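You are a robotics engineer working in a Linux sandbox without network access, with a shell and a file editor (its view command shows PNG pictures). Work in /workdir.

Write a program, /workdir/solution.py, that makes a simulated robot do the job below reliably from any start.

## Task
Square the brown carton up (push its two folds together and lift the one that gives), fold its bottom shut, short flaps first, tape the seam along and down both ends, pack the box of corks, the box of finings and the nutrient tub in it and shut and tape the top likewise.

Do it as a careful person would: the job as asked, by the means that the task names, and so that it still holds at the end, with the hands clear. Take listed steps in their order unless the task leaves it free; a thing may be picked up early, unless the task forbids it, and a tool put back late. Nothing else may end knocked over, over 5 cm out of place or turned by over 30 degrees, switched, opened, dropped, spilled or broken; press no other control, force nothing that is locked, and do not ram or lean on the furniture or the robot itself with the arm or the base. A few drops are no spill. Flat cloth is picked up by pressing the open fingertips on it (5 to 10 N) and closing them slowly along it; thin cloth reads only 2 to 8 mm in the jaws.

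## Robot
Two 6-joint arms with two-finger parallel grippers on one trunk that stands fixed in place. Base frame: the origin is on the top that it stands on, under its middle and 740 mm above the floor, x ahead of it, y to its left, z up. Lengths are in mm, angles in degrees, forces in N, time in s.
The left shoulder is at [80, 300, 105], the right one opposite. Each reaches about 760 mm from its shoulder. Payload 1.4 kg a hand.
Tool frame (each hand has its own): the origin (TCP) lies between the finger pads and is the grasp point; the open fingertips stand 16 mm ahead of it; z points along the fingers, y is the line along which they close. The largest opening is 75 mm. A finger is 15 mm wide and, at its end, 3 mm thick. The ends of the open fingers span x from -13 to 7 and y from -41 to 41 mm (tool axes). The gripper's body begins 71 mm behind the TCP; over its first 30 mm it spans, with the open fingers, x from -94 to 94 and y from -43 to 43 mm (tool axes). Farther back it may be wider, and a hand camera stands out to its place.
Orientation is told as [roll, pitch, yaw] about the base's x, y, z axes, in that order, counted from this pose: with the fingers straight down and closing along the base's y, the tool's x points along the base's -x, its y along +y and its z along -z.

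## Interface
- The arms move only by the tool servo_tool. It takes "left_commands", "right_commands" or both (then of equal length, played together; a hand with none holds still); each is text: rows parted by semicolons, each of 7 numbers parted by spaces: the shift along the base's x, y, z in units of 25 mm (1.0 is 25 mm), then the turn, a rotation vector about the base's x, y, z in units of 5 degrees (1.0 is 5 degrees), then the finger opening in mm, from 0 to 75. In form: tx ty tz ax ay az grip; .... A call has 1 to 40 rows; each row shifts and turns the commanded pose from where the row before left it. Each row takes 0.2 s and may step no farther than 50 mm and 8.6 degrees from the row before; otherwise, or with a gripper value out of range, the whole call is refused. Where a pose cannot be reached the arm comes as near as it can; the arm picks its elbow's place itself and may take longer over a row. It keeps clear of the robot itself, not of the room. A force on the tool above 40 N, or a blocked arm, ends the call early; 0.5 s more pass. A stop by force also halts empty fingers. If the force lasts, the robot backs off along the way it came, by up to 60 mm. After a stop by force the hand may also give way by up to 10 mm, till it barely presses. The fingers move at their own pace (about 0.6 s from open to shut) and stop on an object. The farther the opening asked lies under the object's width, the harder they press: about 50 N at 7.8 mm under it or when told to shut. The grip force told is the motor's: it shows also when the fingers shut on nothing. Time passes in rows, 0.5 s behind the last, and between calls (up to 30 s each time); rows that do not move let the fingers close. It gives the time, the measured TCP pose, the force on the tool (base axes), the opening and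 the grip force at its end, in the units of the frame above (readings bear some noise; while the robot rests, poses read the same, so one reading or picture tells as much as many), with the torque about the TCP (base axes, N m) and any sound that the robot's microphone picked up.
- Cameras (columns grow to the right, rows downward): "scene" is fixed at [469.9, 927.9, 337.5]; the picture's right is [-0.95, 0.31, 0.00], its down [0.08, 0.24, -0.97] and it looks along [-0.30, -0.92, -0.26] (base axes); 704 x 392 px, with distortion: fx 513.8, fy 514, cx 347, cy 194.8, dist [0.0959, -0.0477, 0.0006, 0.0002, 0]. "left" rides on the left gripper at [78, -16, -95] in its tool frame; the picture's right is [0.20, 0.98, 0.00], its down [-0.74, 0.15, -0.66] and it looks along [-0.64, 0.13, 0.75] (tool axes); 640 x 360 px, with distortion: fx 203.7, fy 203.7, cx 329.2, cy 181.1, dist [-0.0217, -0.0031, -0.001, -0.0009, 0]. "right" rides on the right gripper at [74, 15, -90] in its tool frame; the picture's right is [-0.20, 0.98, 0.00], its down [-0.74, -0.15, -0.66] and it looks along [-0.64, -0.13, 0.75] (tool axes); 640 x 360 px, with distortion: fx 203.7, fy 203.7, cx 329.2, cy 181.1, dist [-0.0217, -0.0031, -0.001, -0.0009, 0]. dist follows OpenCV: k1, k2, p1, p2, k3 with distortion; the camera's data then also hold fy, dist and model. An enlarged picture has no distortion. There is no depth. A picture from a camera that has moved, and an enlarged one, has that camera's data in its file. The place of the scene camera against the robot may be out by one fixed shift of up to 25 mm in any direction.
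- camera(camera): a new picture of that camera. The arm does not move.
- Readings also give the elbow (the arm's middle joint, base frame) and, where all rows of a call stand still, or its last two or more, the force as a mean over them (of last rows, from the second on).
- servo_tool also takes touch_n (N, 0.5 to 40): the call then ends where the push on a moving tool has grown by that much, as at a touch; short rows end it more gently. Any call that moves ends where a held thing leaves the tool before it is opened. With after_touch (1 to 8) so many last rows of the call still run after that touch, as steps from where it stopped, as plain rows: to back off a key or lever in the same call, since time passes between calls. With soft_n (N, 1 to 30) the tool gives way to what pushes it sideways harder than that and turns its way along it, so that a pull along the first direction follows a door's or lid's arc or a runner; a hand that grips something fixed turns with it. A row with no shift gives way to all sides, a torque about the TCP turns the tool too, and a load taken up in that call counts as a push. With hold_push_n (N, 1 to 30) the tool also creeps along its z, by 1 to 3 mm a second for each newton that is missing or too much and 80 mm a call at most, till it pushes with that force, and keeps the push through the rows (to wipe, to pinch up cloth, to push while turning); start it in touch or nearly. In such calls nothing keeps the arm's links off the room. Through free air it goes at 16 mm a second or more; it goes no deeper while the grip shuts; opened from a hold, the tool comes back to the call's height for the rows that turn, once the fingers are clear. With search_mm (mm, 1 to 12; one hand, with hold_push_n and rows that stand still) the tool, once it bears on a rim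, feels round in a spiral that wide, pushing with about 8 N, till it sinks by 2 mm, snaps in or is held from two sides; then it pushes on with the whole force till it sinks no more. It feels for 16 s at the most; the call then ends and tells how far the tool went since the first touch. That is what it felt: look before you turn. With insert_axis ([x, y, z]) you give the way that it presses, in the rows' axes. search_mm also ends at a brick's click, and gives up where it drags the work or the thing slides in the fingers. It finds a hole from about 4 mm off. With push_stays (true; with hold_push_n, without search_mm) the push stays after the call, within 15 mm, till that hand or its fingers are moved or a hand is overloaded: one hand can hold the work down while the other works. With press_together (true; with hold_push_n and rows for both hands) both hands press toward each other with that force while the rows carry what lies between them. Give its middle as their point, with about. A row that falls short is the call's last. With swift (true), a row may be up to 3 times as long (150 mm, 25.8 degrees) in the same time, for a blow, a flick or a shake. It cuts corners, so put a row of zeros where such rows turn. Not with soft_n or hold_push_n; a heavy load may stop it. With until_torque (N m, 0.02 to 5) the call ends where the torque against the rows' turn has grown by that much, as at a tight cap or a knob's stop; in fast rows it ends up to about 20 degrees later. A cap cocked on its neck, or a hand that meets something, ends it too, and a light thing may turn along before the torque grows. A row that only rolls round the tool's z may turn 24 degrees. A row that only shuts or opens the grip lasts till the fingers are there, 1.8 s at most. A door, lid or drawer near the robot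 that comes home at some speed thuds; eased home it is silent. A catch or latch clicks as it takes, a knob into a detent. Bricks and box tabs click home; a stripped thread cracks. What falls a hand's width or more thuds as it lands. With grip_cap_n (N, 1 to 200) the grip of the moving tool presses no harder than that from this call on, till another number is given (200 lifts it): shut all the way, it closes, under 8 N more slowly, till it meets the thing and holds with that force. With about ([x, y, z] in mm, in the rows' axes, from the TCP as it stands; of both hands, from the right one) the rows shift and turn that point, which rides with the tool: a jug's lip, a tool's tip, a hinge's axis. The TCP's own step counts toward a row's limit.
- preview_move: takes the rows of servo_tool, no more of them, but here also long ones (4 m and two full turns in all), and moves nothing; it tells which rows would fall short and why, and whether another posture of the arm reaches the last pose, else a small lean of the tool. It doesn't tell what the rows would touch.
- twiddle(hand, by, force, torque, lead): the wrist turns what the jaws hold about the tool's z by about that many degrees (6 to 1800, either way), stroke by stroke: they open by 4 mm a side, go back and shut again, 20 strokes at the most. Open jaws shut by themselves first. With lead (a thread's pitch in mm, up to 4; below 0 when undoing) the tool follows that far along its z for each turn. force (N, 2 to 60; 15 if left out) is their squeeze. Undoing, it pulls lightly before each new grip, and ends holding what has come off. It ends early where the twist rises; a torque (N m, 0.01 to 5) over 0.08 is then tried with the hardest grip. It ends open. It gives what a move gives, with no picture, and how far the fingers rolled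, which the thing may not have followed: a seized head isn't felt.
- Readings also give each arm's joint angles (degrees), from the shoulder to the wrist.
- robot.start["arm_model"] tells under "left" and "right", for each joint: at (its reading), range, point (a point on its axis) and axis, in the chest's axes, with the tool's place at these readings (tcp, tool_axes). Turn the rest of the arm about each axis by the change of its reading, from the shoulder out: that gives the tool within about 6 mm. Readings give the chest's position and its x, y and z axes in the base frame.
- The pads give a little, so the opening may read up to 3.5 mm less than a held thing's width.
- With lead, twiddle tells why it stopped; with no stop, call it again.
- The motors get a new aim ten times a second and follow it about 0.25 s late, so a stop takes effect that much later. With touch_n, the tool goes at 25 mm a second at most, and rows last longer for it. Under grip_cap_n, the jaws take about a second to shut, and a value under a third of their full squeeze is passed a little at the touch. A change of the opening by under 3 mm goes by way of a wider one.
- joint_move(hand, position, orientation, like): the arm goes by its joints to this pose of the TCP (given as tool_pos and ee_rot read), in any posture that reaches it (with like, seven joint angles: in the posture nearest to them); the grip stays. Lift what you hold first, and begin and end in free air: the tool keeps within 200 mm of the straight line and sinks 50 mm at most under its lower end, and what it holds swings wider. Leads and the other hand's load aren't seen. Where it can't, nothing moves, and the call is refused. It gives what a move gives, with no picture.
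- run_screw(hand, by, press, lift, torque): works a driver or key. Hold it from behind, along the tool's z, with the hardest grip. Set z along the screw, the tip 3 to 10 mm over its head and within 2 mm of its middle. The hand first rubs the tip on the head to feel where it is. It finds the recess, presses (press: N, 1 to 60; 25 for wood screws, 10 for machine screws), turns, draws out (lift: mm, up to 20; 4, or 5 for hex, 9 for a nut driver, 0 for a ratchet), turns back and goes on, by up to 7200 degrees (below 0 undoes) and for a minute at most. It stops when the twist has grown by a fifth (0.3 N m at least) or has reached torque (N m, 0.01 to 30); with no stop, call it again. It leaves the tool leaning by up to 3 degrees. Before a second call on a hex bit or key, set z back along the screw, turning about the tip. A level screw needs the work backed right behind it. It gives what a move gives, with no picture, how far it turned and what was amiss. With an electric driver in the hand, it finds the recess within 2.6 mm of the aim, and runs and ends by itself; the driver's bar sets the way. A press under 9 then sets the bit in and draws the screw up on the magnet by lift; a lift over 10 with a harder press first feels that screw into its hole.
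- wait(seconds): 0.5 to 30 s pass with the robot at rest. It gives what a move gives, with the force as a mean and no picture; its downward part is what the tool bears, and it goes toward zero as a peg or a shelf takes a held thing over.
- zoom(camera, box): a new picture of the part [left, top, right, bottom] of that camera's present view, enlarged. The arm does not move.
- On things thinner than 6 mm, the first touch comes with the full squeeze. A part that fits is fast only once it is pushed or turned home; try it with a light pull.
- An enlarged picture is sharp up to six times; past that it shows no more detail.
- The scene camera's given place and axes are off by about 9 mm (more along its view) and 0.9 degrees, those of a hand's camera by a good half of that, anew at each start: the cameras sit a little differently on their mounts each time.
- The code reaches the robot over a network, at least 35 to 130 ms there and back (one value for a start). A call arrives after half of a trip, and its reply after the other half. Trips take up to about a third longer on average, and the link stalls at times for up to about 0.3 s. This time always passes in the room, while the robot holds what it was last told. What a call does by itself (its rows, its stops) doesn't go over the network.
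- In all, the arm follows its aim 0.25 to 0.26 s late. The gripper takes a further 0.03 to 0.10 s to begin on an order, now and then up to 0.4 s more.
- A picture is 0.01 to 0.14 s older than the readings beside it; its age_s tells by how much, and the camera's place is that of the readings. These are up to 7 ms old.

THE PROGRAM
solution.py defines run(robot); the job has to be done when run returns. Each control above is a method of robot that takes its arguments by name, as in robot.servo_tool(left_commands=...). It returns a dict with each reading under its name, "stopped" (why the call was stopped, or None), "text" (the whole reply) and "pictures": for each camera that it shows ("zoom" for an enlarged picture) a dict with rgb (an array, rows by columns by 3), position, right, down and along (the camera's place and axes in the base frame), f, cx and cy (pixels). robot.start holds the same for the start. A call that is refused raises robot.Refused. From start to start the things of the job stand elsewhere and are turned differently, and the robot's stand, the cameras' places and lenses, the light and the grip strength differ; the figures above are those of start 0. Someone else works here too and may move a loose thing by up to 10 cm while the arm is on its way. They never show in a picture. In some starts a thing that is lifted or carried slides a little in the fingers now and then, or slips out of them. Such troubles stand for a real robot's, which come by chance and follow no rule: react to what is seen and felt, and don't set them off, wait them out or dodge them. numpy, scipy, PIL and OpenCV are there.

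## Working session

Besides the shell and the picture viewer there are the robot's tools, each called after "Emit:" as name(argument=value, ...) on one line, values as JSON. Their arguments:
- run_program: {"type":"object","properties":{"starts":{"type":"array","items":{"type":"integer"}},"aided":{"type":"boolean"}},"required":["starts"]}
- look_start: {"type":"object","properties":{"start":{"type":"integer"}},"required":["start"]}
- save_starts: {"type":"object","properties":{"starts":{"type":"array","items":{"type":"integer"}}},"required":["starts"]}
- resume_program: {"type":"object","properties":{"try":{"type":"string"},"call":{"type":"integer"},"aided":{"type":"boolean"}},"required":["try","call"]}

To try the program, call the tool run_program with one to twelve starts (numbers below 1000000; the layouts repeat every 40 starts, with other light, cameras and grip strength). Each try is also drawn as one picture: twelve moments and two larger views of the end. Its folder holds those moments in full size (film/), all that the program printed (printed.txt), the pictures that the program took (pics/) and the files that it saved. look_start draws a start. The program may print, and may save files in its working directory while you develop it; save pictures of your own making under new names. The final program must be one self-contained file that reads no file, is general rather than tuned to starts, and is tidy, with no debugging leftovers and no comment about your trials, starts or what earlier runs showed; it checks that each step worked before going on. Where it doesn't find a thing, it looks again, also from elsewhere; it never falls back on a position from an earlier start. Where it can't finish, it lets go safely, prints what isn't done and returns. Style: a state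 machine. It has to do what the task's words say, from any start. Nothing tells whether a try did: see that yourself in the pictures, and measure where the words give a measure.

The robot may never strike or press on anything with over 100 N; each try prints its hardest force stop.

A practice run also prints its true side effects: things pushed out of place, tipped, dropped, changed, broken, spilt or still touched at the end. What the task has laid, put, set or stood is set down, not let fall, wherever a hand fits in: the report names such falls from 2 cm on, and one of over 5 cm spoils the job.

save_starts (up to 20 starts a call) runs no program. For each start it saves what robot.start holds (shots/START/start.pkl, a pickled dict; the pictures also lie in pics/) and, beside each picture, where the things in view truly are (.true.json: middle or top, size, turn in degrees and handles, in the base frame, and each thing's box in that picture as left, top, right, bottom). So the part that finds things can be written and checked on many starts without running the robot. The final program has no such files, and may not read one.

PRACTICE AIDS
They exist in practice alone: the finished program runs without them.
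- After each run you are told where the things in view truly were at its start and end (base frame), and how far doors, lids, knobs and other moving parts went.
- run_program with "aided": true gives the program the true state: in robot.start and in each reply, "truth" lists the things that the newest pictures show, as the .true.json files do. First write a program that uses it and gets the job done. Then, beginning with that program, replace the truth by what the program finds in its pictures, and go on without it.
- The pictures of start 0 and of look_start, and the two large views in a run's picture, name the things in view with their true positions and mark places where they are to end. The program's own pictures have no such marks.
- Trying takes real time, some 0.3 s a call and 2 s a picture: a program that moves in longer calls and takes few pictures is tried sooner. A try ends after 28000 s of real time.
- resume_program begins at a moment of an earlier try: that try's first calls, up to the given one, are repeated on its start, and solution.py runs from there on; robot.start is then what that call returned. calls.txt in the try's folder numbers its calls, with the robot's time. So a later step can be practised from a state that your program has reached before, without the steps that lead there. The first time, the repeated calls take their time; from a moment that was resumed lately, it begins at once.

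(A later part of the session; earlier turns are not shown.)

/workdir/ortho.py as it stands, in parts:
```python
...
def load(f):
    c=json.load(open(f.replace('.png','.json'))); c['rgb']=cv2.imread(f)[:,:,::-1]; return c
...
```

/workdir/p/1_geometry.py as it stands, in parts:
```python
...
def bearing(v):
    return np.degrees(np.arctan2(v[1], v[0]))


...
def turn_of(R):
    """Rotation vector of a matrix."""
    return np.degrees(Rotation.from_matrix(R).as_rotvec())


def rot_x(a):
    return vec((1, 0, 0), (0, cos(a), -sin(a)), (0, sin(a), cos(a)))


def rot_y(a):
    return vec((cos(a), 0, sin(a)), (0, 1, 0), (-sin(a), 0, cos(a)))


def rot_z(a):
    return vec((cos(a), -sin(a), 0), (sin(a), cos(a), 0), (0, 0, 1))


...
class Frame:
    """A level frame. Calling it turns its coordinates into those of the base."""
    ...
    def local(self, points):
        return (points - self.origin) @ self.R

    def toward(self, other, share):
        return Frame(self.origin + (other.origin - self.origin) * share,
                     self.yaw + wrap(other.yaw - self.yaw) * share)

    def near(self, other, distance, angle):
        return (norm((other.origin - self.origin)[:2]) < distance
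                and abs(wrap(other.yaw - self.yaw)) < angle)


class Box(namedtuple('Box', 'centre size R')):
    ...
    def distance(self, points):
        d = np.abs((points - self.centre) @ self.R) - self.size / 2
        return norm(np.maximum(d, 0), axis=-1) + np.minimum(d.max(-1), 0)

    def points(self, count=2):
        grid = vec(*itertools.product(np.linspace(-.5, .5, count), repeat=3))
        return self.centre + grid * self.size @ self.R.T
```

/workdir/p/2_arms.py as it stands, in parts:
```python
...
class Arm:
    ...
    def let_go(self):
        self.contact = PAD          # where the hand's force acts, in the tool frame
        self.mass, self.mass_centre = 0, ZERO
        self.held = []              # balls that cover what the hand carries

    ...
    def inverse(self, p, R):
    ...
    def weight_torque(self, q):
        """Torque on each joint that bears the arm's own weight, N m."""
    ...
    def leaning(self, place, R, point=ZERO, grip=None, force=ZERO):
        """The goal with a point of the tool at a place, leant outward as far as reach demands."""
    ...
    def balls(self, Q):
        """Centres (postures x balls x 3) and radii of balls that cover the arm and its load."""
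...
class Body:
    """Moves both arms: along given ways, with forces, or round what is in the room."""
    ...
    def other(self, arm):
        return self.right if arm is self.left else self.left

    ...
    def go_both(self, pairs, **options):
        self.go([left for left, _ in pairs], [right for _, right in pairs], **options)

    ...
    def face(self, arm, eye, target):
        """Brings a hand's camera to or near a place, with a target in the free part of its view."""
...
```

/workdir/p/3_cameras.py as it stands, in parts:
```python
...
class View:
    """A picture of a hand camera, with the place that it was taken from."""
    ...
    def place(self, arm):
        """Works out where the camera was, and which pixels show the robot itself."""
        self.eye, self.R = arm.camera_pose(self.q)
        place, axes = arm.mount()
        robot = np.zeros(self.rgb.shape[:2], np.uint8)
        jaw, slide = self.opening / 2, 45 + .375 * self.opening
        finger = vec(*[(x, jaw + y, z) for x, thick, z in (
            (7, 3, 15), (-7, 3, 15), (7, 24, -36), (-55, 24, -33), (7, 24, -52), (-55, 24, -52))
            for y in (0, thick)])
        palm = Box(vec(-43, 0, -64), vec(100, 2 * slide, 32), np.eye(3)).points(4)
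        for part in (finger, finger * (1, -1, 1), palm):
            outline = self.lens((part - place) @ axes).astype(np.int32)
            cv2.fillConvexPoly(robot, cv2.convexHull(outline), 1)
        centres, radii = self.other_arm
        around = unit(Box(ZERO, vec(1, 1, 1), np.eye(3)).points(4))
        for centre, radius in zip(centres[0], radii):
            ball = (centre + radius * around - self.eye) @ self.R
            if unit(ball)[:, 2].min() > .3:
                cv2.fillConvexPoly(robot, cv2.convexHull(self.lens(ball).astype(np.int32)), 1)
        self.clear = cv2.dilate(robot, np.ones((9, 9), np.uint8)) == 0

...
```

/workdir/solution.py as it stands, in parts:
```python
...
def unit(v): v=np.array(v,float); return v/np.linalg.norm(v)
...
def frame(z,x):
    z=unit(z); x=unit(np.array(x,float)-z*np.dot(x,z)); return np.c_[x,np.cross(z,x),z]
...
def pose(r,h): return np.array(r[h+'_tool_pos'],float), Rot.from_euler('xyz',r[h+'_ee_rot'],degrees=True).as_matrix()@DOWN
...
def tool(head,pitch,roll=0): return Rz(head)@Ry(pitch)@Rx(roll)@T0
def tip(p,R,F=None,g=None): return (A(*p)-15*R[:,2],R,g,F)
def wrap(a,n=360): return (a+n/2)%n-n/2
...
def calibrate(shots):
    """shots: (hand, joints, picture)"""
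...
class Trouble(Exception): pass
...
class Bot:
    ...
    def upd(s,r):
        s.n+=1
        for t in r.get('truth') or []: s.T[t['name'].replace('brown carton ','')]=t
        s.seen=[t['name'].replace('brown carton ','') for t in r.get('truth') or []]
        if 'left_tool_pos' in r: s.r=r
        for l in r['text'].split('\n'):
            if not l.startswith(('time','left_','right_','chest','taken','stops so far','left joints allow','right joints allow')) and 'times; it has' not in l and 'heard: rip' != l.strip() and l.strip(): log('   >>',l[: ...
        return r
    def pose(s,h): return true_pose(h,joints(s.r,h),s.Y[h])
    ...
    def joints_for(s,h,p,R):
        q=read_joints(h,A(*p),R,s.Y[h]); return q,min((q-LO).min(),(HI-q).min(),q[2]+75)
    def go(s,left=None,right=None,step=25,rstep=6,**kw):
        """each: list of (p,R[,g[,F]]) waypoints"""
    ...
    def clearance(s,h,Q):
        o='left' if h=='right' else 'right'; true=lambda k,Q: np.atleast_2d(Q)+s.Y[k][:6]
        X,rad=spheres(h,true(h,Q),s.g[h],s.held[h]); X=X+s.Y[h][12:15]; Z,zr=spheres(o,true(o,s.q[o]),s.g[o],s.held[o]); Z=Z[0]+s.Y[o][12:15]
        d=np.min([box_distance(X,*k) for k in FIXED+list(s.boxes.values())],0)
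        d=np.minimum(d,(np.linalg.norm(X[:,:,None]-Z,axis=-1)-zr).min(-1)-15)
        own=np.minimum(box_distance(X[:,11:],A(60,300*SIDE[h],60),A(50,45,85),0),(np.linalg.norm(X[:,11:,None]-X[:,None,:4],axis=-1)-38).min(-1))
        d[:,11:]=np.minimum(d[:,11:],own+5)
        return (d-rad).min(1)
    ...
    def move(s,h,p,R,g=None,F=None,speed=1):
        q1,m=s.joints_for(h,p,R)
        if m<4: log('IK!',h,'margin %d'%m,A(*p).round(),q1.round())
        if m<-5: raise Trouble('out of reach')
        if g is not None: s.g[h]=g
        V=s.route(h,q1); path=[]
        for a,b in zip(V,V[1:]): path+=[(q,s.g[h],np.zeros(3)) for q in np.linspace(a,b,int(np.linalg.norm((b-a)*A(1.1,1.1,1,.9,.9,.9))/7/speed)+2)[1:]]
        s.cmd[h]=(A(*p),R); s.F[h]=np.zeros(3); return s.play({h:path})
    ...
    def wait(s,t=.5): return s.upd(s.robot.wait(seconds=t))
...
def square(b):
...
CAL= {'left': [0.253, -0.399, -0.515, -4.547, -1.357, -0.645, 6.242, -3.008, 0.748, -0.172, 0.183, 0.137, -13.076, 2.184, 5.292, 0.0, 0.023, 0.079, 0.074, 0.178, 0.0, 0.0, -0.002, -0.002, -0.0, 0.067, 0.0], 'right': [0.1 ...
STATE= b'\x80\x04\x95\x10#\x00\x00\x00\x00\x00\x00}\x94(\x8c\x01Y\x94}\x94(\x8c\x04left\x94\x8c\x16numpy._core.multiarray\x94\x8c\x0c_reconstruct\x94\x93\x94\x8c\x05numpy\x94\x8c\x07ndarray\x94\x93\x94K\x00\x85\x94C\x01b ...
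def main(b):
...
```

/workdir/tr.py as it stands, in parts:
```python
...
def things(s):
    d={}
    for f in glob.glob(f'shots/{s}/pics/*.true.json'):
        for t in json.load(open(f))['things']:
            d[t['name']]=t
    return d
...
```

View /workdir/pics/a.png

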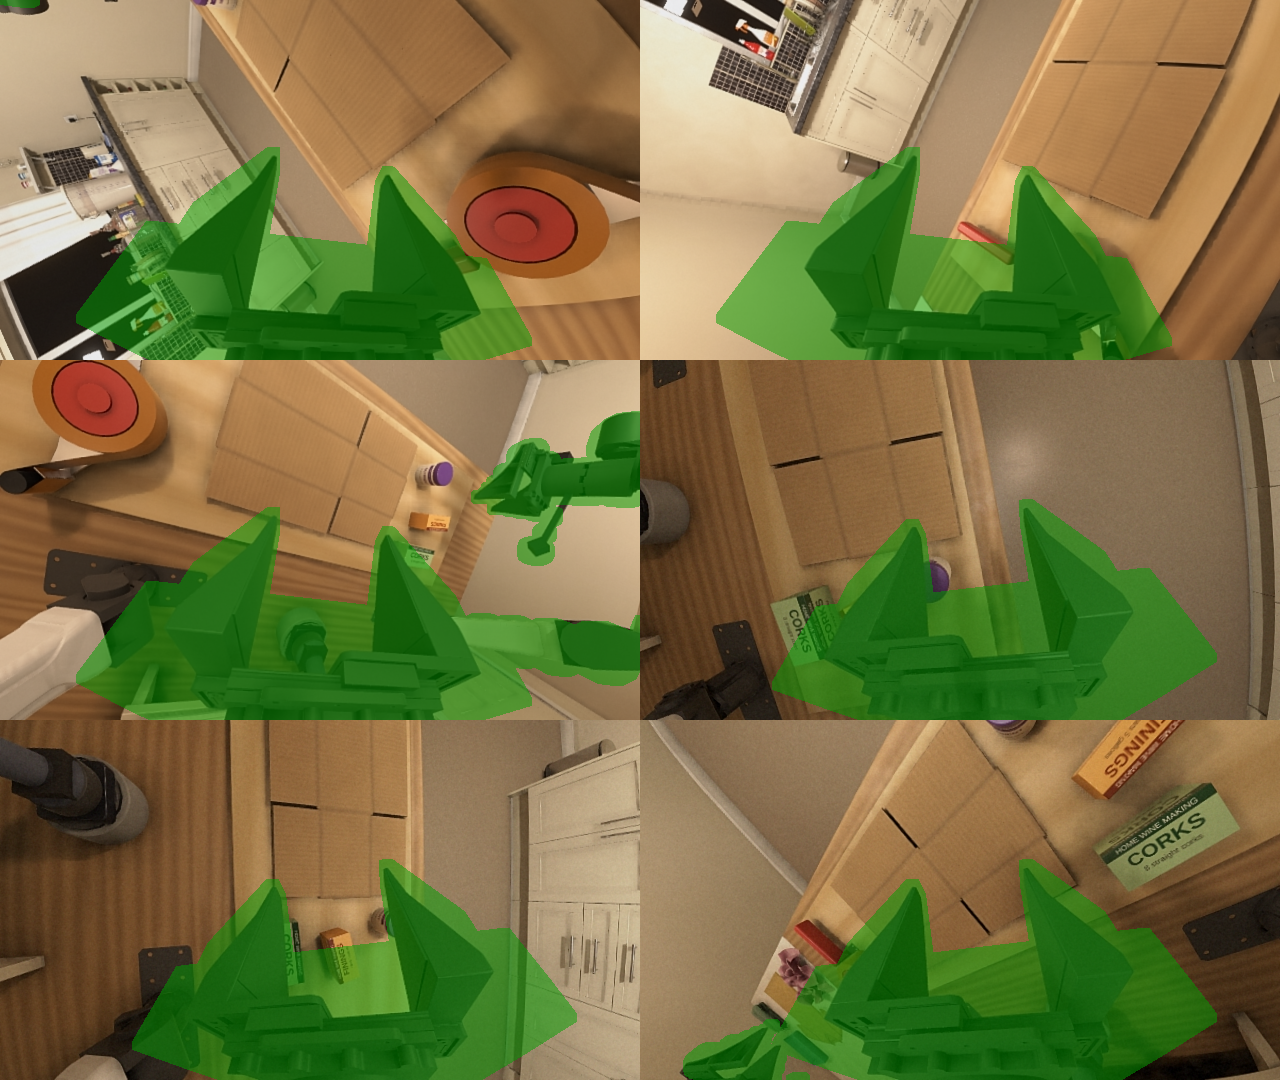

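```bash
cd /workdir && sed -i 's/palm = Box(vec(-43, 0, -64), vec(100, 2 \* slide, 32)/palm = Box(vec(-55, 0, -64), vec(76, 2 * slide, 28)/' p/3_cameras.py; cut -c1-170 runs/023_start11/log.txt; cut -c1-150 runs/051_start11/log.txt | head -70
```

```text
press L(357 195 29) e(-3 3 3) r(1 1 0) F(1 -2 12) w0 R(348 -100 23) e(-6 0 0) r(-2 1 -2) F(0 0 11) w0 | I(393 -26 90) y95 lw=2
dragged L(316 185 30) e(10 -1 4) r(0 -2 0) F(6 1 8) w0 R(346 -109 23) e(-7 -6 0) r(-3 1 -2) F(3 4 9) w0 | I(383 -28 90) y100 lw=2
== call 32  t=67 I(383 -28 91) y101 lw=2
down L(284 242 20) e(-4 1 3) r(0 1 0) F(-2 -1 8) w59 R(360 -157 14) e(-2 5 1) r(-1 3 -1) F(0 0 3) w0 | I(383 -28 91) y101 lw=2
lifted L(298 188 123) e(1 -2 12) r(-1 -1 0) F(-3 9 4) w59 R(356 -142 14) e(-5 10 1) r(0 2 0) F(2 -6 2) w0 | I(380 -23 91) y101 lw=44
over L(335 -12 129) e(1 2 15) r(-1 -1 0) F(-4 10 5) w59 R(358 -146 14) e(-2 7 1) r(0 2 -1) F(3 -5 2) w0 | I(379 -15 96) y101 lw=135
== call 48  t=91 C(336 -27 19) y101 t3 I(379 -15 96) y101 lw=135
free L(308 137 143) e(1 0 -1) r(0 0 1) F(3 -1 2) w59 R(367 -184 25) e(0 2 -3) r(-1 1 -1) F(-3 1 1) w0 | C(336 -28 14) y101 t0 I(379 -19 91) y101 lw=87
== call 53  t=104 C(378 -119 14) y107 t0 I(421 -106 91) y107 lw=87
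IK! left margin 2 [525. -47. 167.] [-20.  75. -61. -11. -86. -89.]
IK! left margin 3 [513. -50. 167.] [-21.  70. -49. -17. -85. -89.]
grip L(469 -72 182) e(-5 1 15) r(0 -1 0) F(-5 2 0) w2 | C(387 -121 20) y108 t1 I(427 -108 97) y108 lw=87
== call 58  t=115 C(389 -122 22) y108 t2 I(429 -109 100) y108 lw=87
mid L(386 -65 299) e(-3 -2 2) r(-1 0 -1) F(1 1 -3) w2 | C(438 -28 132) y149 t50 I(422 -54 216) y149 lw=87
== call 60  t=119 C(440 -24 134) y150 t51 I(424 -51 217) y150 lw=87
up L(317 -56 249) e(0 -9 -3) r(-1 1 -1) F(-1 5 -4) w2 | bb=-1 C(327 97 149) y-175 t87 lw=87
== call 62  t=122 bb=-1 C(326 101 150) y-175 t87 lw=87
set L(314 -50 237) e(-2 -2 -5) r(0 1 0) F(3 -5 2) w2 | bb=-1 C(323 105 140) y-174 t88 lw=87
IK! left margin -12 [307. -48. 299.] [-68.  36. -66. 100.  54. -60.]
TROUBLE! out of reach
 L(315 -49 242) e(-1 -1 -50) r(-1 0 0) F(1 -3 1) w49 R(401 -329 118) e(-2 -1 -1) r(-1 0 -2) F(1 0 1) w0 | C(323 101 139) y-174 t90 lw=87
== call 65  t=124 C(323 101 139) y-174 t90 lw=87
(-140, -58, -20, 0, 0) [-139.    1.  -56.] b [-1. -0. -1.] [0.9, -2.3, -2.1] []
(-124, -58, -20, 0, 0) [-126.    1.  -59.] b [ 1. -1. -1.] [-3.2, 0.4, -6.1] []
(-119, -58, -20, 3, 0) [-122.    0.  -57.] b [ 1. -1. -1.] [-6.3, 0.4, -6.7] []
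(-119, -58, -20, 6, 0) [-119.   -3.  -53.] b [ 1.  0. -5.] [-7.6, -0.4, -5.1] []
(-119, -48, -20, 6, 0) [-118.   -1.  -47.] b [ 1.  1. -5.] [-5.1, -1.7, -7.8] ['rip']
(-119, -38, -20, 6, 0) [-117.   -1.  -38.] b [ 1.  1. -5.] [-5.6, -3.4, -7.6] ['rip']
(-119, -28, -20, 6, 0) [-117.   -1.  -27.] b [ 1.  1. -5.] [-6.6, -2.0, -7.5] []
(-119, -18, -20, 6, 0) [-117.   -0.  -18.] b [ 1.  1. -5.] [-6.2, -1.7, -6.2] ['rip']
(-119, -14, -20, 2, 0) [-118.    1.  -14.] b [ 1.  1. -5.] [-2.8, -1.2, -6.9] []
(-118, -5, -20, 1.5, 0) [-116.   -0.   -3.] b [ 1.  1. -7.] [-3.3, -0.6, -6.3] []
(-117, 8, -20, 0, 0) [-117.    1.    4.] b [ 1.  0. -4.] [-1.3, 0.7, -6.8] []
(-108, 12, -20, 0, 0) [-107.    1.    9.] b [-0. -0. -3.] [-2.5, 0.7, -6.5] []
(-102, 12, -20, 0, 0) [-102.   -1.   12.] b [-0.  0. -3.] [-2.1, 0.7, -6.6] []
== call 293  t=708 bt=89 C(294 134 64) y13 t90 fb=90 ft=90 lt=90 lw=87 rt=90
(-100, 6, -20, 0, -3) [-101.   -0.    7.] b [ 0.  0. -3.] [-0.2, -1.1, 1.9] ['rip']
(-97, 6, -20, 0, -7) [-100.    1.    6.] b [ 2. -0. -3.] [-1.5, -1.7, 3.6] []
NEAR! 8 [2, 35, 20] [array([260.,  40., 306.]), array([374.,  45., 131.])]
(-85, 6, -20, 0, -8) [-98.   1.   6.] b [10. -1. -3.] [-2.8, -1.4, 2.7] []
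NEAR! 1 [1, 35, 21] [array([268.,  41., 306.]), array([374.,  45., 131.])]
(-85, 6, -20, 0, -8) [-95.   2.   6.] b [16. -2. -3.] [-3.1, -1.6, 3.2] []
NEAR! -5 [1, 35, 21] [array([274.,  41., 306.]), array([374.,  45., 131.])]
(-85, 6, -20, 0, -8) [-84.   0.   6.] b [15. -2. -3.] [-2.8, -0.3, 3.0] ['rip']
NEAR! -17 [2, 35, 21] [array([286.,  44., 306.]), array([374.,  45., 131.])]
(-72, 6, -20, 0, -8) [-69.  -1.   6.] b [13. -2. -3.] [-2.8, -1.2, 2.3] []
NEAR! -15 [0, 35, 21] [array([272.,  41., 308.]), array([374.,  45., 131.])]
(-68, 6, -15, 0, -4) [-59.  -1.   6.] b [ 8. -1. -3.] [3.0, 0.1, 2.2] ['rip']
NEAR! -10 [0, 36, 19] [array([267.,  41., 308.]), array([374.,  45., 131.])]
(-68, 6, -15, 0, -4) [-58.  -2.   6.] b [ 2. -0. -3.] [1.4, -0.3, 2.0] []
NEAR! -5 [0, 36, 19] [array([261.,  40., 308.]), array([374.,  45., 131.])]
(-68, 6, -15, 0, -4) [-58.  -2.   7.] b [-4.  1. -3.] [2.6, 1.3, 1.7] []
NEAR! 0 [0, 36, 19] [array([255.,  40., 308.]), array([374.,  45., 131.])]
(-68, 6, -15, 0, -4) [-62.  -0.   6.] b [-8.  1. -3.] [2.0, 0.0, 1.1] []
== call 304  t=719 bt=90 C(294 134 64) y13 t90 fb=90 ft=90 lt=90 lw=87 rt=90
NEAR! -4 [3, 36, 19] [array([255.,  40., 308.]), array([380.,  53., 150.])]
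lift R(379 65 143) e(-3 2 -2) r(0 1 -2) F(0 0 -3) w74 | bt=90 C(294 134 64) y13 t90 fb=90 ft=90 lt=90 lw=87 rt=90
side R(352 11 119) e(-3 3 -1) r(-1 1 -2) F(0 -2 15) w60 | bt=90 C(294 134 64) y13 t90 fb=90 ft=90 lt=90 lw=87 rt=90
(-55, 6, -20.0, 0, -8) [-60.   0.   6.] b [-5.  1. -3.] [-1.7, -1.0, 2.0] []
NEAR! 3 [5, 35, 21] [array([307.,  52., 306.]), array([355.,  -3., 125.])]
(-30, 6, -20.0, 0, -8) [-42.   2.   7.] b [ 2.  0. -3.] [-2.4, 0.3, 3.4] ['rip']
NEAR! 1 [1, 35, 21] [array([314.,  53., 306.]), array([355.,  -3., 125.])]
(-30, 6, -20.0, 0, -8) [-35.   0.   6.] b [ 5.  0. -3.] [-2.1, -1.6, 3.2] []
NEAR! 0 [5, 35, 18] [array([342.,  59., 306.]), array([355.,  -3., 125.])]
(-5, 6, -20.0, 0, -8) [-8.  0.  6.] b [ 7. -0. -3.] [-2.8, 0.0, 1.7] ['rip']
NEAR! 0 [0, 35, 18] [array([380.,  68., 304.]), array([355.,  -3., 125.])]
(20, 6, -24.0, 0, -8) [20. -1.  6.] b [ 8.  0. -3.] [-3.6, -0.1, 3.2] ['rip']
   >> heard: rip, rip
(45, 6, -29.0, 0, -8) [50.  0.  6.] b [ 5. -0. -3.] [-3.8, -0.8, 3.5] ['rip, rip']
(70, 6, -34.0, 0, -8) [69.  0.  5.] b [ 5. -0. -3.] [-3.6, -0.4, 3.5] ['rip']
(95, 6, -39.0, 0, -8) [91. -0.  5.] b [ 8. -0. -3.] [-5.0, -0.3, 3.4] ['rip']
== call 315  t=742 bb=90 bt=90 C(294 134 64) y13 t90 fb=90 ft=90 lt=90 lw=87 rb=89 rt=90
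(105, 5, -45, 0, -7) [106.   1.   4.] b [ 7. -1. -3.] [-4.6, -0.9, 1.7] ['rip']
(110, 5, -48, 0, -2) [112.   1.   5.] b [ 7. -1. -3.] [-5.4, -0.4, -2.4] []
(124, 6, -50, 0, 0) [129.   0.   2.] b [ 4. -2.  0.] [-5.9, 0.3, -5.4] []
(133, -4, -50, 0, 0) [136.  -0.  -5.] b [ 2. -1.  1.] [-6.1, 0.1, -4.7] []
(131, -17, -50, 0, 0) [133.   1. -14.] b [ 1. -2. -1.] [6.9, 0.3, -3.1] []
(125, -17, -50, -3, 0) [128.  -1. -16.] b [ 1. -1. -2.] [8.6, 0.6, -2.1] []
(123, -18, -50, -6, 0) [125.  -1. -17.] b [ 1. -1. -2.] [10.6, 0.5, -3.8] ['rip']
(123, -32, -50, -6, 0) [125.  -1. -33.] b [ 1. -0. -2.] [6.6, 1.5, -2.4] ['rip']
(123, -46, -50, -6, 0) [125.  -1. -47.] b [ 1. -0. -1.] [6.1, 2.0, -1.2] ['rip']
   >> heard: snap, rip
(123, -60, -50, -6, 0) [124.  -1. -60.] b [ 1.  0. -1.] [5.1, 0.8, -0.7] ['snap, rip']
== call 326  t=755 bb=90 bt=90 C(293 134 64) y13 t90 fb=90 ft=90 lt=90 lw=87 rb=89 rt=90
   >> heard: snap
(123, -60, -38, -6, 0) [126.   0. -60.] b [ 1.  0. -1.] [10.6, 2.1, -3.7] ['snap']
(128, -60, -38, 0, 0) [133.   1. -61.] b [-3. -0. -1.] [-5.3, 0.8, -4.8] []
(160, -50, -38, 0, 0) [165.  -0. -52.] b [-5. -0.  1.] [-5.3, 0.1, -5.0] []
(170, 30, -30, 0, 0) [170.  -0.  34.] b [-5.  0. -1.] [0.0, 0.6, -6.3] []
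== call 331  t=765 bb=90 bt=90 C(292 134 64) y13 t90 fb=90 ft=90 lt=90 lw=87 rb=89 rt=90
```

```bash
mkdir -p /workdir/dev && cd /workdir && cat > p/5_job.py <<'E'
# --------------------------------------------------------------------------------------------
# The job
# --------------------------------------------------------------------------------------------

SURVEY_POSTURES = {
    'left': [(40, -5, 10, 70, -25, -60), (48, -29, 24, 58, -56, -103), (55, 5, 0, 75, -45, -100),
             (13, -19, 6, 81, -50, -108), (2, -35, 38, 53, -40, -96), (-7, -34, 38, 69, -45, -93),
             (-6, -21, 13, 85, -44, -87), (0, 6, 3, 65, -49, -105), (-40, 4, -4, 72, -26, -107),
             (-36, -2, 11, 51, -18, -101), (-35, -6, 26, 36, -62, -72), (-21, -4, 5, 83, -46, -22),
             (-69, 27, -28, 78, 58, 80), (-55, 8, 10, 70, 53, 106), (-67, -26, 14, 82, 26, 106),
             (-19, -18, 8, 68, 41, 107), (15, -10, 15, 70, 35, 95)],
    'right': [(-20, 0, 10, 60, 15, 30), (-30, 0, 5, 78, 42, 90), (-11, -7, 17, 74, 39, 85),
              (11, -31, 30, 64, 36, 92), (9, -2, 22, 39, 60, 85), (20, -5, 5, 52, 29, 111),
              (19, 40, -53, 80, 69, 87), (28, 10, 4, 67, 39, 81), (28, -11, 11, 77, 45, 95),
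              (21, -3, 7, 73, 24, 73), (37, 13, -20, 82, 10, 73), (35, -2, -11, 83, 41, 54),
              (50, 19, -16, 80, 24, 24), (42, -21, -2, 80, -4, -81), (65, 9, 8, 65, -51, -98),
              (52, -31, 29, 63, -47, -99)]}
EYES = {'left': (vec(210, 230, 380), vec(510, 230, 310)),
        'right': (vec(160, -130, 340), vec(470, -150, 340))}
RESTS = {'left': Goal(vec(300, 330, 220), tool(0, 55), 75),
         'right': Goal(vec(300, -300, 220), tool(0, 55), 75)}

# Where the carton is put for each step, so that both hands can reach it.
SQUARING = Frame((335, -40, BOARD_TOP), 22)
CROSSWISE = Frame((325, -8, STILTS_RIM), -75)
LENGTHWISE = Frame((332, 50, STILTS_RIM), 10)
PACKING = Frame((320, 45, UPRIGHT_RIM), 10)

# The work needs the room between these two lines for itself.
WORK_RIGHT, WORK_LEFT = -290, 355

GUN_GRASP = vec(-42, -17, -7)       # in the gun's frame
GUN_ROLLER = vec(141, -54, 0)
GUN_BALLS = [(80, -23, -7, 58), (150, 15, -7, 32), (183, 37, -7, 28), (-40, 0, -7, 20), (-95, 0, -7, 20)]
GUN_MASS = .37

# Ways into the carton as (x, y, height, tilt); the last point is where the thing is set down.
# They leave the far end empty, where the short flap has to be bent right over.
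BERTHS = {'end': [(-50, -5, 210, 0), (-55, 0, 160, 0), (-70, -5, 125, 0), (-76, -12, 90, 0)],
          'left': [(-15, -5, 200, 15), (-12, 15, 165, 18), (-5, 20, 135, 22), (10, 24, 110, 26),
                   (10, 26, 85, 26), (2, 26, 0, 26)],
          'middle': [(-15, -5, 200, 0), (-12, 0, 150, 0), (12, -8, 115, 0), (14, -12, 80, 0),
                     (2, -12, 0, 0)],
          'right': [(-15, 0, 200, -8), (-12, -10, 165, -14), (0, -18, 135, -18), (14, -22, 110, -22),
                    (14, -24, 80, -22), (4, -24, 0, -22)]}

Grasp = namedtuple('Grasp', 'merit goal width')


class Roller:
    """Steers the roller of the held tape gun in the frame of the shut carton's top."""

    def __init__(self, body, top):
        self.body, self.arm, self.top = body, body.left, top
        self.trim = ZERO

    def goal(self, place, lean, force=ZERO):
        R = self.top.R @ rot_y(lean) @ tool(-90, 0)
        return Goal(self.top(*place) - R @ self.arm.contact, R, None, self.top.along(*force))

    def where(self):
        return self.top.local(self.arm.where(self.arm.contact))

    def to(self, x, z, lean, push=0, press=0, within=8):
        """Goes to a point of the seam's plane, and makes up for drag where it exerts no force."""
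        free = vec(abs(push) < 1.5, 1, press < 1.5)
        for _ in range(6):
            self.body.go(left=self.goal(vec(x, 0, z) + self.trim, lean, vec(push, 0, -press)), step=5)
            miss = (vec(x, 0, z) - self.where()) * free
            self.trim = np.clip(self.trim + .6 * miss, -25, 25)
            if np.abs(miss).max() < within:
                return self.where()
        raise Trouble('the roller of the tape gun is stuck')


class Job:
    """A state machine: each state is a method that does its step and returns the next state."""

    def __init__(self, robot):
        self.body = Body(robot)
        self.left, self.right = self.body.arms
        self.sight = Sight()
        self.board = None
        self.items = {}
        self.gun = self.gun_home = self.gun_hold = None
        self.carton, self.opening, self.flaps = None, 0, {}
        self.packed = {}
        self.done = []

    def run(self):
        state = self.survey
        while state:
            state = self.enter(state)

    def enter(self, state):
        return state()

    # ---- Knowing where things are ----

    def note_item(self, name, box):
        self.items[name] = self.body.obstacles[name] = box

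    def note_gun(self, gun):
        self.gun = gun
        self.body.obstacles['gun'] = Box(gun.origin, vec(308, 126, 58), gun.R)

    def note_lying(self, carton, opening):
        self.carton, self.opening = carton, opening
        shift, height = WIDTH * cos(opening), WIDTH * sin(opening) + 10
        self.body.obstacles['carton'] = Box(carton(0, shift / 2, height / 2),
                                            vec(252, 228 + abs(shift), height), carton.R)

    def note_erect(self, carton, above_rim=FLAP):
        self.carton = carton
        top = carton.origin[2] + above_rim
        self.body.obstacles['carton'] = Box(vec(*carton.origin[:2], top / 2), vec(228, 158, top), carton.R)

    def inspect(self, target, arms=None):
        """Pictures of the working area from all round."""
        arms, views = arms or self.body.arms, []
        for eye in range(2):
            for arm in arms:
                self.body.face(arm, EYES[arm.name][eye], target)
            self.body.wait(.5)
            views += [self.body.picture(arm) for arm in arms]
        return views

    def survey(self):
        views = []
        for arm in self.body.arms:
            for q in SURVEY_POSTURES[arm.name]:
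                self.body.move(arm, Goal(*arm.pose(vec(*q)), 75))
                self.body.wait(.5)
                views.append(self.body.picture(arm))
        if not calibrate(self.body.arms, views):
            raise Trouble('the pictures of the two hands do not agree')
        self.board = self.sight.board(views)
        for name in ITEMS:
            self.note_item(name, self.sight.item(name, views))
        self.note_gun(self.sight.gun(views))
        self.note_lying(*self.sight.lying(views))
        return self.make_room

    # ---- Handling the three things ----

    def best_grasp(self, name, packing=False):
        """The way to take a thing from above that keeps farthest from its neighbours."""
        arm, box = self.right, self.items[name]
        upright = np.abs(box.R[2]).argmax()
        down = -box.R[:, upright] * np.sign(box.R[2, upright])
        across, along = sorted((k for k in range(3) if k != upright), key=lambda k: box.size[k])
        width, reach = box.size[across], max(0, box.size[along] / 2 - 26)
        round_top = name == TUB and upright == 2
        rise = 6 if name == TUB and not round_top else box.size[upright] / 2 - 5
        level = np.c_[np.cross(box.R[:, across], down), box.R[:, across], down]
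        arm.grip = min(75, width + 20)
        grasps = []
        for turn, lean, sway, offset in itertools.product(
                range(0, 360, 15 if round_top else 180),
                (0,) if packing else (0, -12, 12, -24, 24, -34, 34),
                (0,) if packing or round_top else (0, -9, 9),
                (reach,) if packing else {0, reach, -reach}):
            R = level @ rot_z(turn)
            goal = Goal(box.centre - R @ (offset, 0, rise), R @ rot_y(lean) @ rot_x(sway), arm.grip)
            q, margin = arm.joints_for(goal.p, goal.R)
            if margin > 4:
                gap = self.body.clearance(arm, q, (name,), table=False)[0]
                merit = (min(gap, 14) + .3 * min(margin, 12) - .15 * abs(lean) - .6 * abs(sway)
                         - .1 * abs(offset) - .01 * abs(q[5]))
                grasps.append(Grasp(merit, goal, width))
        return max(grasps, key=lambda grasp: grasp.merit, default=Grasp(-np.inf, None, width))

    def above(self, arm, goal, height=70):
        return arm.leaning(goal.p + height * UP, goal.R, grip=goal.grip)

    def pick(self, name, packing=False):
        """Lifts a thing with the right hand. Returns how it lies in the tool frame."""
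        body, arm = self.body, self.right
        for _ in range(4):
            before, grasp = self.items[name], self.best_grasp(name, packing)
            if grasp.goal is None:
                raise Trouble(f'the {name} is out of reach')
            body.move(arm, self.above(arm, grasp.goal._replace(grip=75)))
            body.wait(.5)
            self.note_item(name, self.sight.item(name, [body.picture(arm)], before))
            if norm(self.items[name].centre - before.centre) < 8:
                break
        else:
            raise Trouble(f'the {name} does not stay where it is')
        box = self.items[name]
        goal = grasp.goal._replace(p=grasp.goal.p + box.centre - before.centre)
        body.go(right=[self.above(arm, goal, 30), goal], step=10, hold=1)
        p, R = arm.pose()
        body.go(right=Goal(grip=0), grip_cap_n=25)
        if abs(arm.width - grasp.width + 1) > 7:
            raise Trouble(f'the {name} is not in the fingers')
        held = Box((box.centre - p) @ R * (1, 0, 1), box.size, goal.R.T @ box.R)
        del body.obstacles[name]
        arm.held = [(*centre, grasp.width / 2 + 6) for centre in
                    held._replace(size=np.maximum(box.size - grasp.width, 0)).points()]
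        body.go(right=self.above(arm, goal._replace(grip=0), 85), step=15, grip_cap_n=200)
        return held

    def parking_goal(self, name, held):
        """Where to set a held thing down: flat, in a row to the right of the working area."""
        arm = self.right
        axes = arm.R @ held.R
        upright = np.abs(axes[2]).argmax()
        up = axes[:, upright] * np.sign(axes[2, upright])
        axes = rot(np.degrees(np.cross(up, UP))) @ axes
        long = axes[:, max((k for k in range(3) if k != upright), key=lambda k: held.size[k])]
        others = [box for other, box in self.items.items() if other != name]
        board_end = self.board.points()[:, 1].min()
        for y in np.arange(WORK_RIGHT - 32, min(WORK_RIGHT - 55, board_end - 65), -10):
            for x in range(235, 450, 5):
                options = []
                for turn in range(0, 360, 30 if name == TUB and upright == 2 else 180):
                    box = Box(vec(x, y, held.size[upright] / 2), held.size,
                              rot_z(turn - bearing(long)) @ axes)
                    edge = self.board._replace(size=self.board.size + 900 * UP).distance(box.points(3))
                    if edge.max() < -8:
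                        box = box._replace(centre=box.centre + BOARD_TOP * UP)
                    elif edge.min() < 8:
                        continue
                    if min(other.distance(box.points(5)).min() for other in others) < 20:
                        continue
                    R = box.R @ held.R.T
                    goal = Goal(box.centre - R @ held.centre, R)
                    q, margin = arm.joints_for(goal.p, R)
                    if margin > 6 and self.body.clearance(arm, q, table=False)[0] > 10:
                        options.append((norm(q - arm.q), goal, box))
                if options:
                    return min(options, key=lambda option: option[0])[1:]
        raise Trouble(f'there is no room to set the {name} aside')

    def make_room(self):
        in_the_way = [name for name, box in self.items.items() if box.points()[:, 1].max() > WORK_RIGHT + 12]
        if not in_the_way:
            return self.shift_gun if self.gun.origin[1] < WORK_LEFT else self.check_lying
        body, arm = self.body, self.right
        name = max(in_the_way, key=lambda name: min(8, self.best_grasp(name).merit))
        held = self.pick(name)
        goal, box = self.parking_goal(name, held)
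        body.move(arm, self.above(arm, goal, 85))
        body.go(right=[self.above(arm, goal, 20), goal], step=10, hold=1)
        body.go(right=Goal(grip=min(75, arm.width + 16)))
        arm.let_go()
        body.go(right=self.above(arm, goal), step=15)
        self.note_item(name, box)
        return self.make_room

    # ---- Handling the tape gun ----

    def fetch_gun(self):
        body, arm = self.body, self.left
        for _ in range(4):
            before = self.gun
            body.move(arm, self.above(arm, Goal(before(*GUN_GRASP), tool(before.yaw + 180, 90), 75), 110))
            body.wait(.5)
            self.note_gun(self.sight.gun([body.picture(arm)], before))
            if self.gun.near(before, 12, 6):
                break
        else:
            raise Trouble('the tape gun does not stay where it is')
        goal = Goal(self.gun(*GUN_GRASP), tool(self.gun.yaw + 180, 90), 56)
        body.go(left=[self.above(arm, goal, 40), goal], step=12, hold=1)
        body.go(left=Goal(grip=0))
        if not 16 < arm.width < 28:
            raise Trouble('the tape gun is not in the fingers')
        p, R = arm.pose()
        arm.contact = (self.gun(*GUN_ROLLER) - p) @ R
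        arm.contact[1] = GUN_GRASP[1] - GUN_ROLLER[1]
        arm.mass, arm.mass_centre, arm.held = GUN_MASS, vec(50, 0, 0), GUN_BALLS
        del body.obstacles['gun']
        body.go(left=self.above(arm, goal._replace(grip=0), 100), step=15)

    def lay_gun(self, place):
        body, arm = self.body, self.left
        goal = Goal(place(*GUN_GRASP), tool(place.yaw + 180, 90))
        body.move(arm, self.above(arm, goal, 80))
        body.go(left=goal, step=10, hold=1)
        arm.let_go()
        body.go(left=goal)
        body.go(left=Goal(grip=56))
        body.go(left=self.above(arm, goal, 100))
        self.note_gun(place)

    def shift_gun(self):
        self.fetch_gun()
        self.gun_home = self.gun
        x, _, z = self.gun.origin
        y = min(WORK_LEFT + 30, self.board.points()[:, 1].max() - 58)
        self.lay_gun(Frame((x, y, z), self.gun.yaw))
        return self.check_lying

    # ---- Squaring the carton up ----

    def check_lying(self):
        views = self.inspect(self.body.obstacles['carton'].centre)
        self.note_lying(*self.sight.lying(views, self.carton, self.opening))
        if self.opening > 70:
            return self.stand_up
        return self.square_up if self.carton.near(SQUARING, 16, 5) else self.drag

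    def drag(self):
        """Slides the flat carton toward its place under a fingertip of each hand."""
        body, start = self.body, self.carton
        turn = np.clip(wrap(SQUARING.yaw - start.yaw), -50, 50)
        middle, end = Frame(start(0, WIDTH / 2, 0), start.yaw), SQUARING(0, WIDTH / 2, 0)
        across = rot_z(-start.yaw - turn / 2) @ (0, 1, 0)
        spot = across * min(145, 95 / max(abs(across[0]), .1))

        def place(share, side):
            return middle.toward(Frame(end, start.yaw + turn), share)(*spot * side)

        def hands(share, height=0, press=0, pull=0, extra=(ZERO, ZERO)):
            return [arm.leaning(place(share, arm.side) + more + (9 + height) * UP, tool(-25 * arm.side, 85),
                                FINGERTIP, 0,
                                pull * unit(place(share + .01, arm.side) - place(share, arm.side)) - press * UP)
                    for arm, more in zip(body.arms, extra)]

        for arm, goal in zip(body.arms, hands(0, 50)):
            body.move(arm, goal)
        body.go_both([hands(0), hands(0, 0, 6)], step=15)
        grips = [arm.where() - place(0, arm.side) for arm in body.arms]
        body.go_both([hands(share, 0, 6, 2.5) for share in (.1, .25, .5, .75, 1)], step=14, hold=1)
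        lags = [(place(1, arm.side) + grip - arm.where()) * (1, 1, 0) for arm, grip in zip(body.arms, grips)]
        body.go(*hands(1, 0, 6, 2.5, np.clip(lags, -25, 25)), step=8, hold=1)
        rests = [(arm.where() - place(1, arm.side)) * (1, 1, 0) for arm in body.arms]
        body.go_both([hands(1, height, extra=rests) for height in (0, 15, 70)], step=14)
        self.note_lying(Frame(Frame(end, start.yaw + turn)(0, -WIDTH / 2, 0), start.yaw + turn), 0)
        return self.check_lying

    def square_up(self):
        """Pushes the folds together, lifts the one that gives, and bends it past square."""
        body, carton = self.body, self.carton
        stop = tool(min(carton.yaw + 90, 102), 31, 90)

        def pusher(y, z, pitch, force=0):
            return tip(carton(0, y, z), tool(carton.yaw - 90, pitch), 60, carton.along(0, -force, 0))

        def hands(angle, force, pitch=58):
            return (pusher(121 + WIDTH * cos(angle) + 2 * sin(angle), 142 * sin(angle) - 4, pitch, force),
                    tip(carton(0, -116, 0), stop, 0, carton.along(0, .9 * force, -3)))

        body.move(self.right, tip(carton(0, -130, 50), stop, 0))
        body.move(self.left, pusher(280, 50, 60))
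        body.go(pusher(280, 3, 60), tip(carton(0, -125, -1), stop), step=15, hold=1)
        for angle, force in ((2, 3), (2.5, 10), (3, 17), (4.5, 23), (7, 25), (12, 24), (18, 18), (28, 11),
                             (45, 6)):
            body.go(*hands(angle, force), step=6)
        body.go_both([hands(65, 3, 50), hands(90, 3, 45), hands(115, 3, 45), hands(133, 3, 45)], step=10)
        body.wait(5)
        body.go(left=[hands(angle, 0, 45)[0] for angle in (115, 100, 85, 70)],
                right=[tip(carton(0, -116, 0), stop)] * 3 + [tip(carton(0, -145, 40), stop)], step=15)
        self.note_lying(carton, 87)
        return self.check_lying

    def stand_up(self):
        """Takes the tube by its upper bottom flap and stands it on its top flaps."""
        body, arm, carton = self.body, self.left, self.carton
        p = carton(112, 32 + WIDTH * cos(self.opening), WIDTH * sin(self.opening) + 6)
        for slant in range(56, 73, 4):
            R = tool(carton.yaw + 180 + slant, 0, -90)
            if abs(arm.inverse(p, R)[4]) < 72:
                break
        body.move(self.right, RESTS['right'])
        body.move(arm, Goal(p + carton.along(42, 10, 0), R, 44))
        body.go(left=Goal(p, R), step=12, hold=1)
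        body.go(left=Goal(grip=0))
        end, way = CROSSWISE(-32, -77, 62), []
        for share in np.linspace(0, 1, 10):
            place, tilt = p + (end - p) * share, 90 * share
            place[2] = BOARD_TOP + 8 + 239 * sin(tilt) + (p[2] - BOARD_TOP) * cos(tilt)
            yaw = carton.yaw + (CROSSWISE.yaw + 90 - carton.yaw) * share
            way.append(Goal(place, rot_z(yaw) @ rot_y(-tilt) @ carton.R.T @ R))
        arm.mass = .09
        body.go(left=way, step=15, turn_step=5)
        arm.let_go()
        body.go(left=Goal(end), step=5)
        body.go(left=Goal(grip=44))
        body.go(left=Goal(CROSSWISE(-60, -77, 108), tool(CROSSWISE.yaw, 18)))
        self.note_erect(CROSSWISE)
        return self.check_bottom

    # ---- Shutting the bottom ----

    def check_bottom(self):
        carton, self.flaps = self.sight.erect(self.inspect(self.carton(0, 0, -30)), self.carton)
        self.note_erect(carton)
        if min(self.flaps['near'], self.flaps['far']) < 83:
            return self.fold_bottom_shorts
        return self.fold_bottom_longs if carton.near(LENGTHWISE, 20, 7) else self.turn_lengthwise

    def fold_bottom_shorts(self):
        """Bends both short flaps so far in that they spring back to level."""
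        body, carton = self.body, self.carton

        def hands(x, z, pitch):
            return (tip(carton(-x, 0, z), tool(carton.yaw + 10, pitch), 0),
                    tip(carton(x, 0, z), tool(carton.yaw + 155, pitch), 0))

        for arm, goal in zip(body.arms, hands(140, 62, 40)):
            body.move(arm, goal)
        body.go_both([hands(*point) for point in (
            (118, 60, 40), (100, 56, 42), (80, 45, 45), (65, 20, 48), (62, -5, 50), (66, -28, 55),
            (82, -48, 62), (100, -50, 66))], step=10)
        body.wait(8)
        body.go_both([hands(66, -20, 55), hands(90, 50, 42), hands(150, 70, 35)], step=15)
        return self.check_bottom

    def turn_lengthwise(self):
        """Turns the standing carton by a long flap."""
        body, start, end = self.body, self.carton, LENGTHWISE
        body.move(self.right, RESTS['right'])
        body.move(self.left, Goal(start(-50, 77, 110), tool(start.yaw, 22), 50))
        body.go(left=Goal(start(-20, 77, 60), tool(start.yaw, 30)), step=12, hold=1)
        body.go(left=Goal(grip=0))
        frames = [start.toward(end, share) for share in np.linspace(0, 1, 9)]
        body.go(left=[Goal(frame(-20, 77, 62), tool(frame.yaw, 30)) for frame in frames],
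                step=12, turn_step=4, hold=1)
        body.go(left=Goal(grip=40))
        body.go(left=Goal(end(-40, 77, 105), tool(end.yaw, 18)))
        self.note_erect(end)
        return self.check_bottom

    def on_long_flap(self, arm, x, angle, force=None, gap=0, radius=64):
        """The goal that has a hand push the long flap on its side when that is folded by an angle."""
        carton = self.carton
        force = min(1 + .3 * angle, 4 + .04 * angle) if force is None else force
        y, z = WIDTH / 2 - radius * sin(angle) + 4 * cos(angle) + gap, radius * cos(angle) + 8 * sin(angle)
        push = -force * carton.along(0, arm.side * cos(angle), sin(angle))
        if arm is self.left:
            return tip(carton(x, y + 3, z), tool(carton.yaw - 58, 21), 0, push)
        return tip(carton(x, -y - 26, z), tool(carton.yaw + 45, 33), 60, push)

    def straddle(self, left_x):
        """The open right hand takes over both long flaps, and the left hand leaves."""
        body, carton = self.body, self.carton
        self.right.contact = PAD
        R = tool(carton.yaw + 62, 35)
        body.go(right=[tip(carton(60, -45, 18), self.right.R), tip(carton(64, 0, 22), R, 75, -2 * UP),
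                       tip(carton(64, 0, 8), R, 75, -4 * UP), tip(carton(64, 0, 8), R, 75, -13 * UP)],
                step=8, hold=1)
        body.go(left=[Goal(), tip(carton(left_x, 45, 25), self.left.R), tip(carton(left_x, 130, 50), self.left.R)],
                step=12)
        self.note_erect(carton, 10)

    def fold_bottom_longs(self):
        body, left, right = self.body, self.left, self.right
        right.contact = vec(0, 31, 12)

        def hands(angle, force=None, gap=0):
            return (self.on_long_flap(left, 30, angle, force, gap),
                    self.on_long_flap(right, 55, angle, force, gap))

        for arm, goal in zip(body.arms, hands(0, 0, 25)):
            body.move(arm, goal)
        body.go_both([hands(angle) for angle in FOLDING] + [hands(90, 9)], step=4, hold=1)
        body.wait(3)
        body.go(left=tip(self.carton(15, 45, 8), left.R, 0, -9 * UP), step=8, hold=1)
        self.straddle(12)
        return self.tape

    # ---- Taping ----

    def tape(self):
        body = self.body
        carton, self.flaps = self.sight.erect(self.inspect(self.carton(0, 0, -40), [self.left]),
                                              self.carton, shut=True)
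        self.note_erect(carton, 10)
        top = Frame(carton(0, 0, 3), carton.yaw)
        self.fetch_gun()
        roller = Roller(body, top)
        body.move(self.left, roller.goal(vec(-150, 0, 40), 20))
        body.go(left=roller.goal(vec(-142, 0, -55), 20), step=12)
        roller.to(-138, -66, 20, within=3)
        body.picture(self.left)
        roller.to(-124, -66, 20)
        roller.to(-119, -66, 20, push=3)
        for z in (-66, -54, -42, -30, -18):
            roller.to(-119, z, 20, push=6)
        x = roller.to(-119, -14, 20, push=2)[0]
        roller.to(x, -5, 20, push=1.5)
        roller.to(x + 1, 8, 20, within=4)
        roller.to(x + 10, 12, 20, within=5)
        roller.to(-102, 12, 20, within=4)
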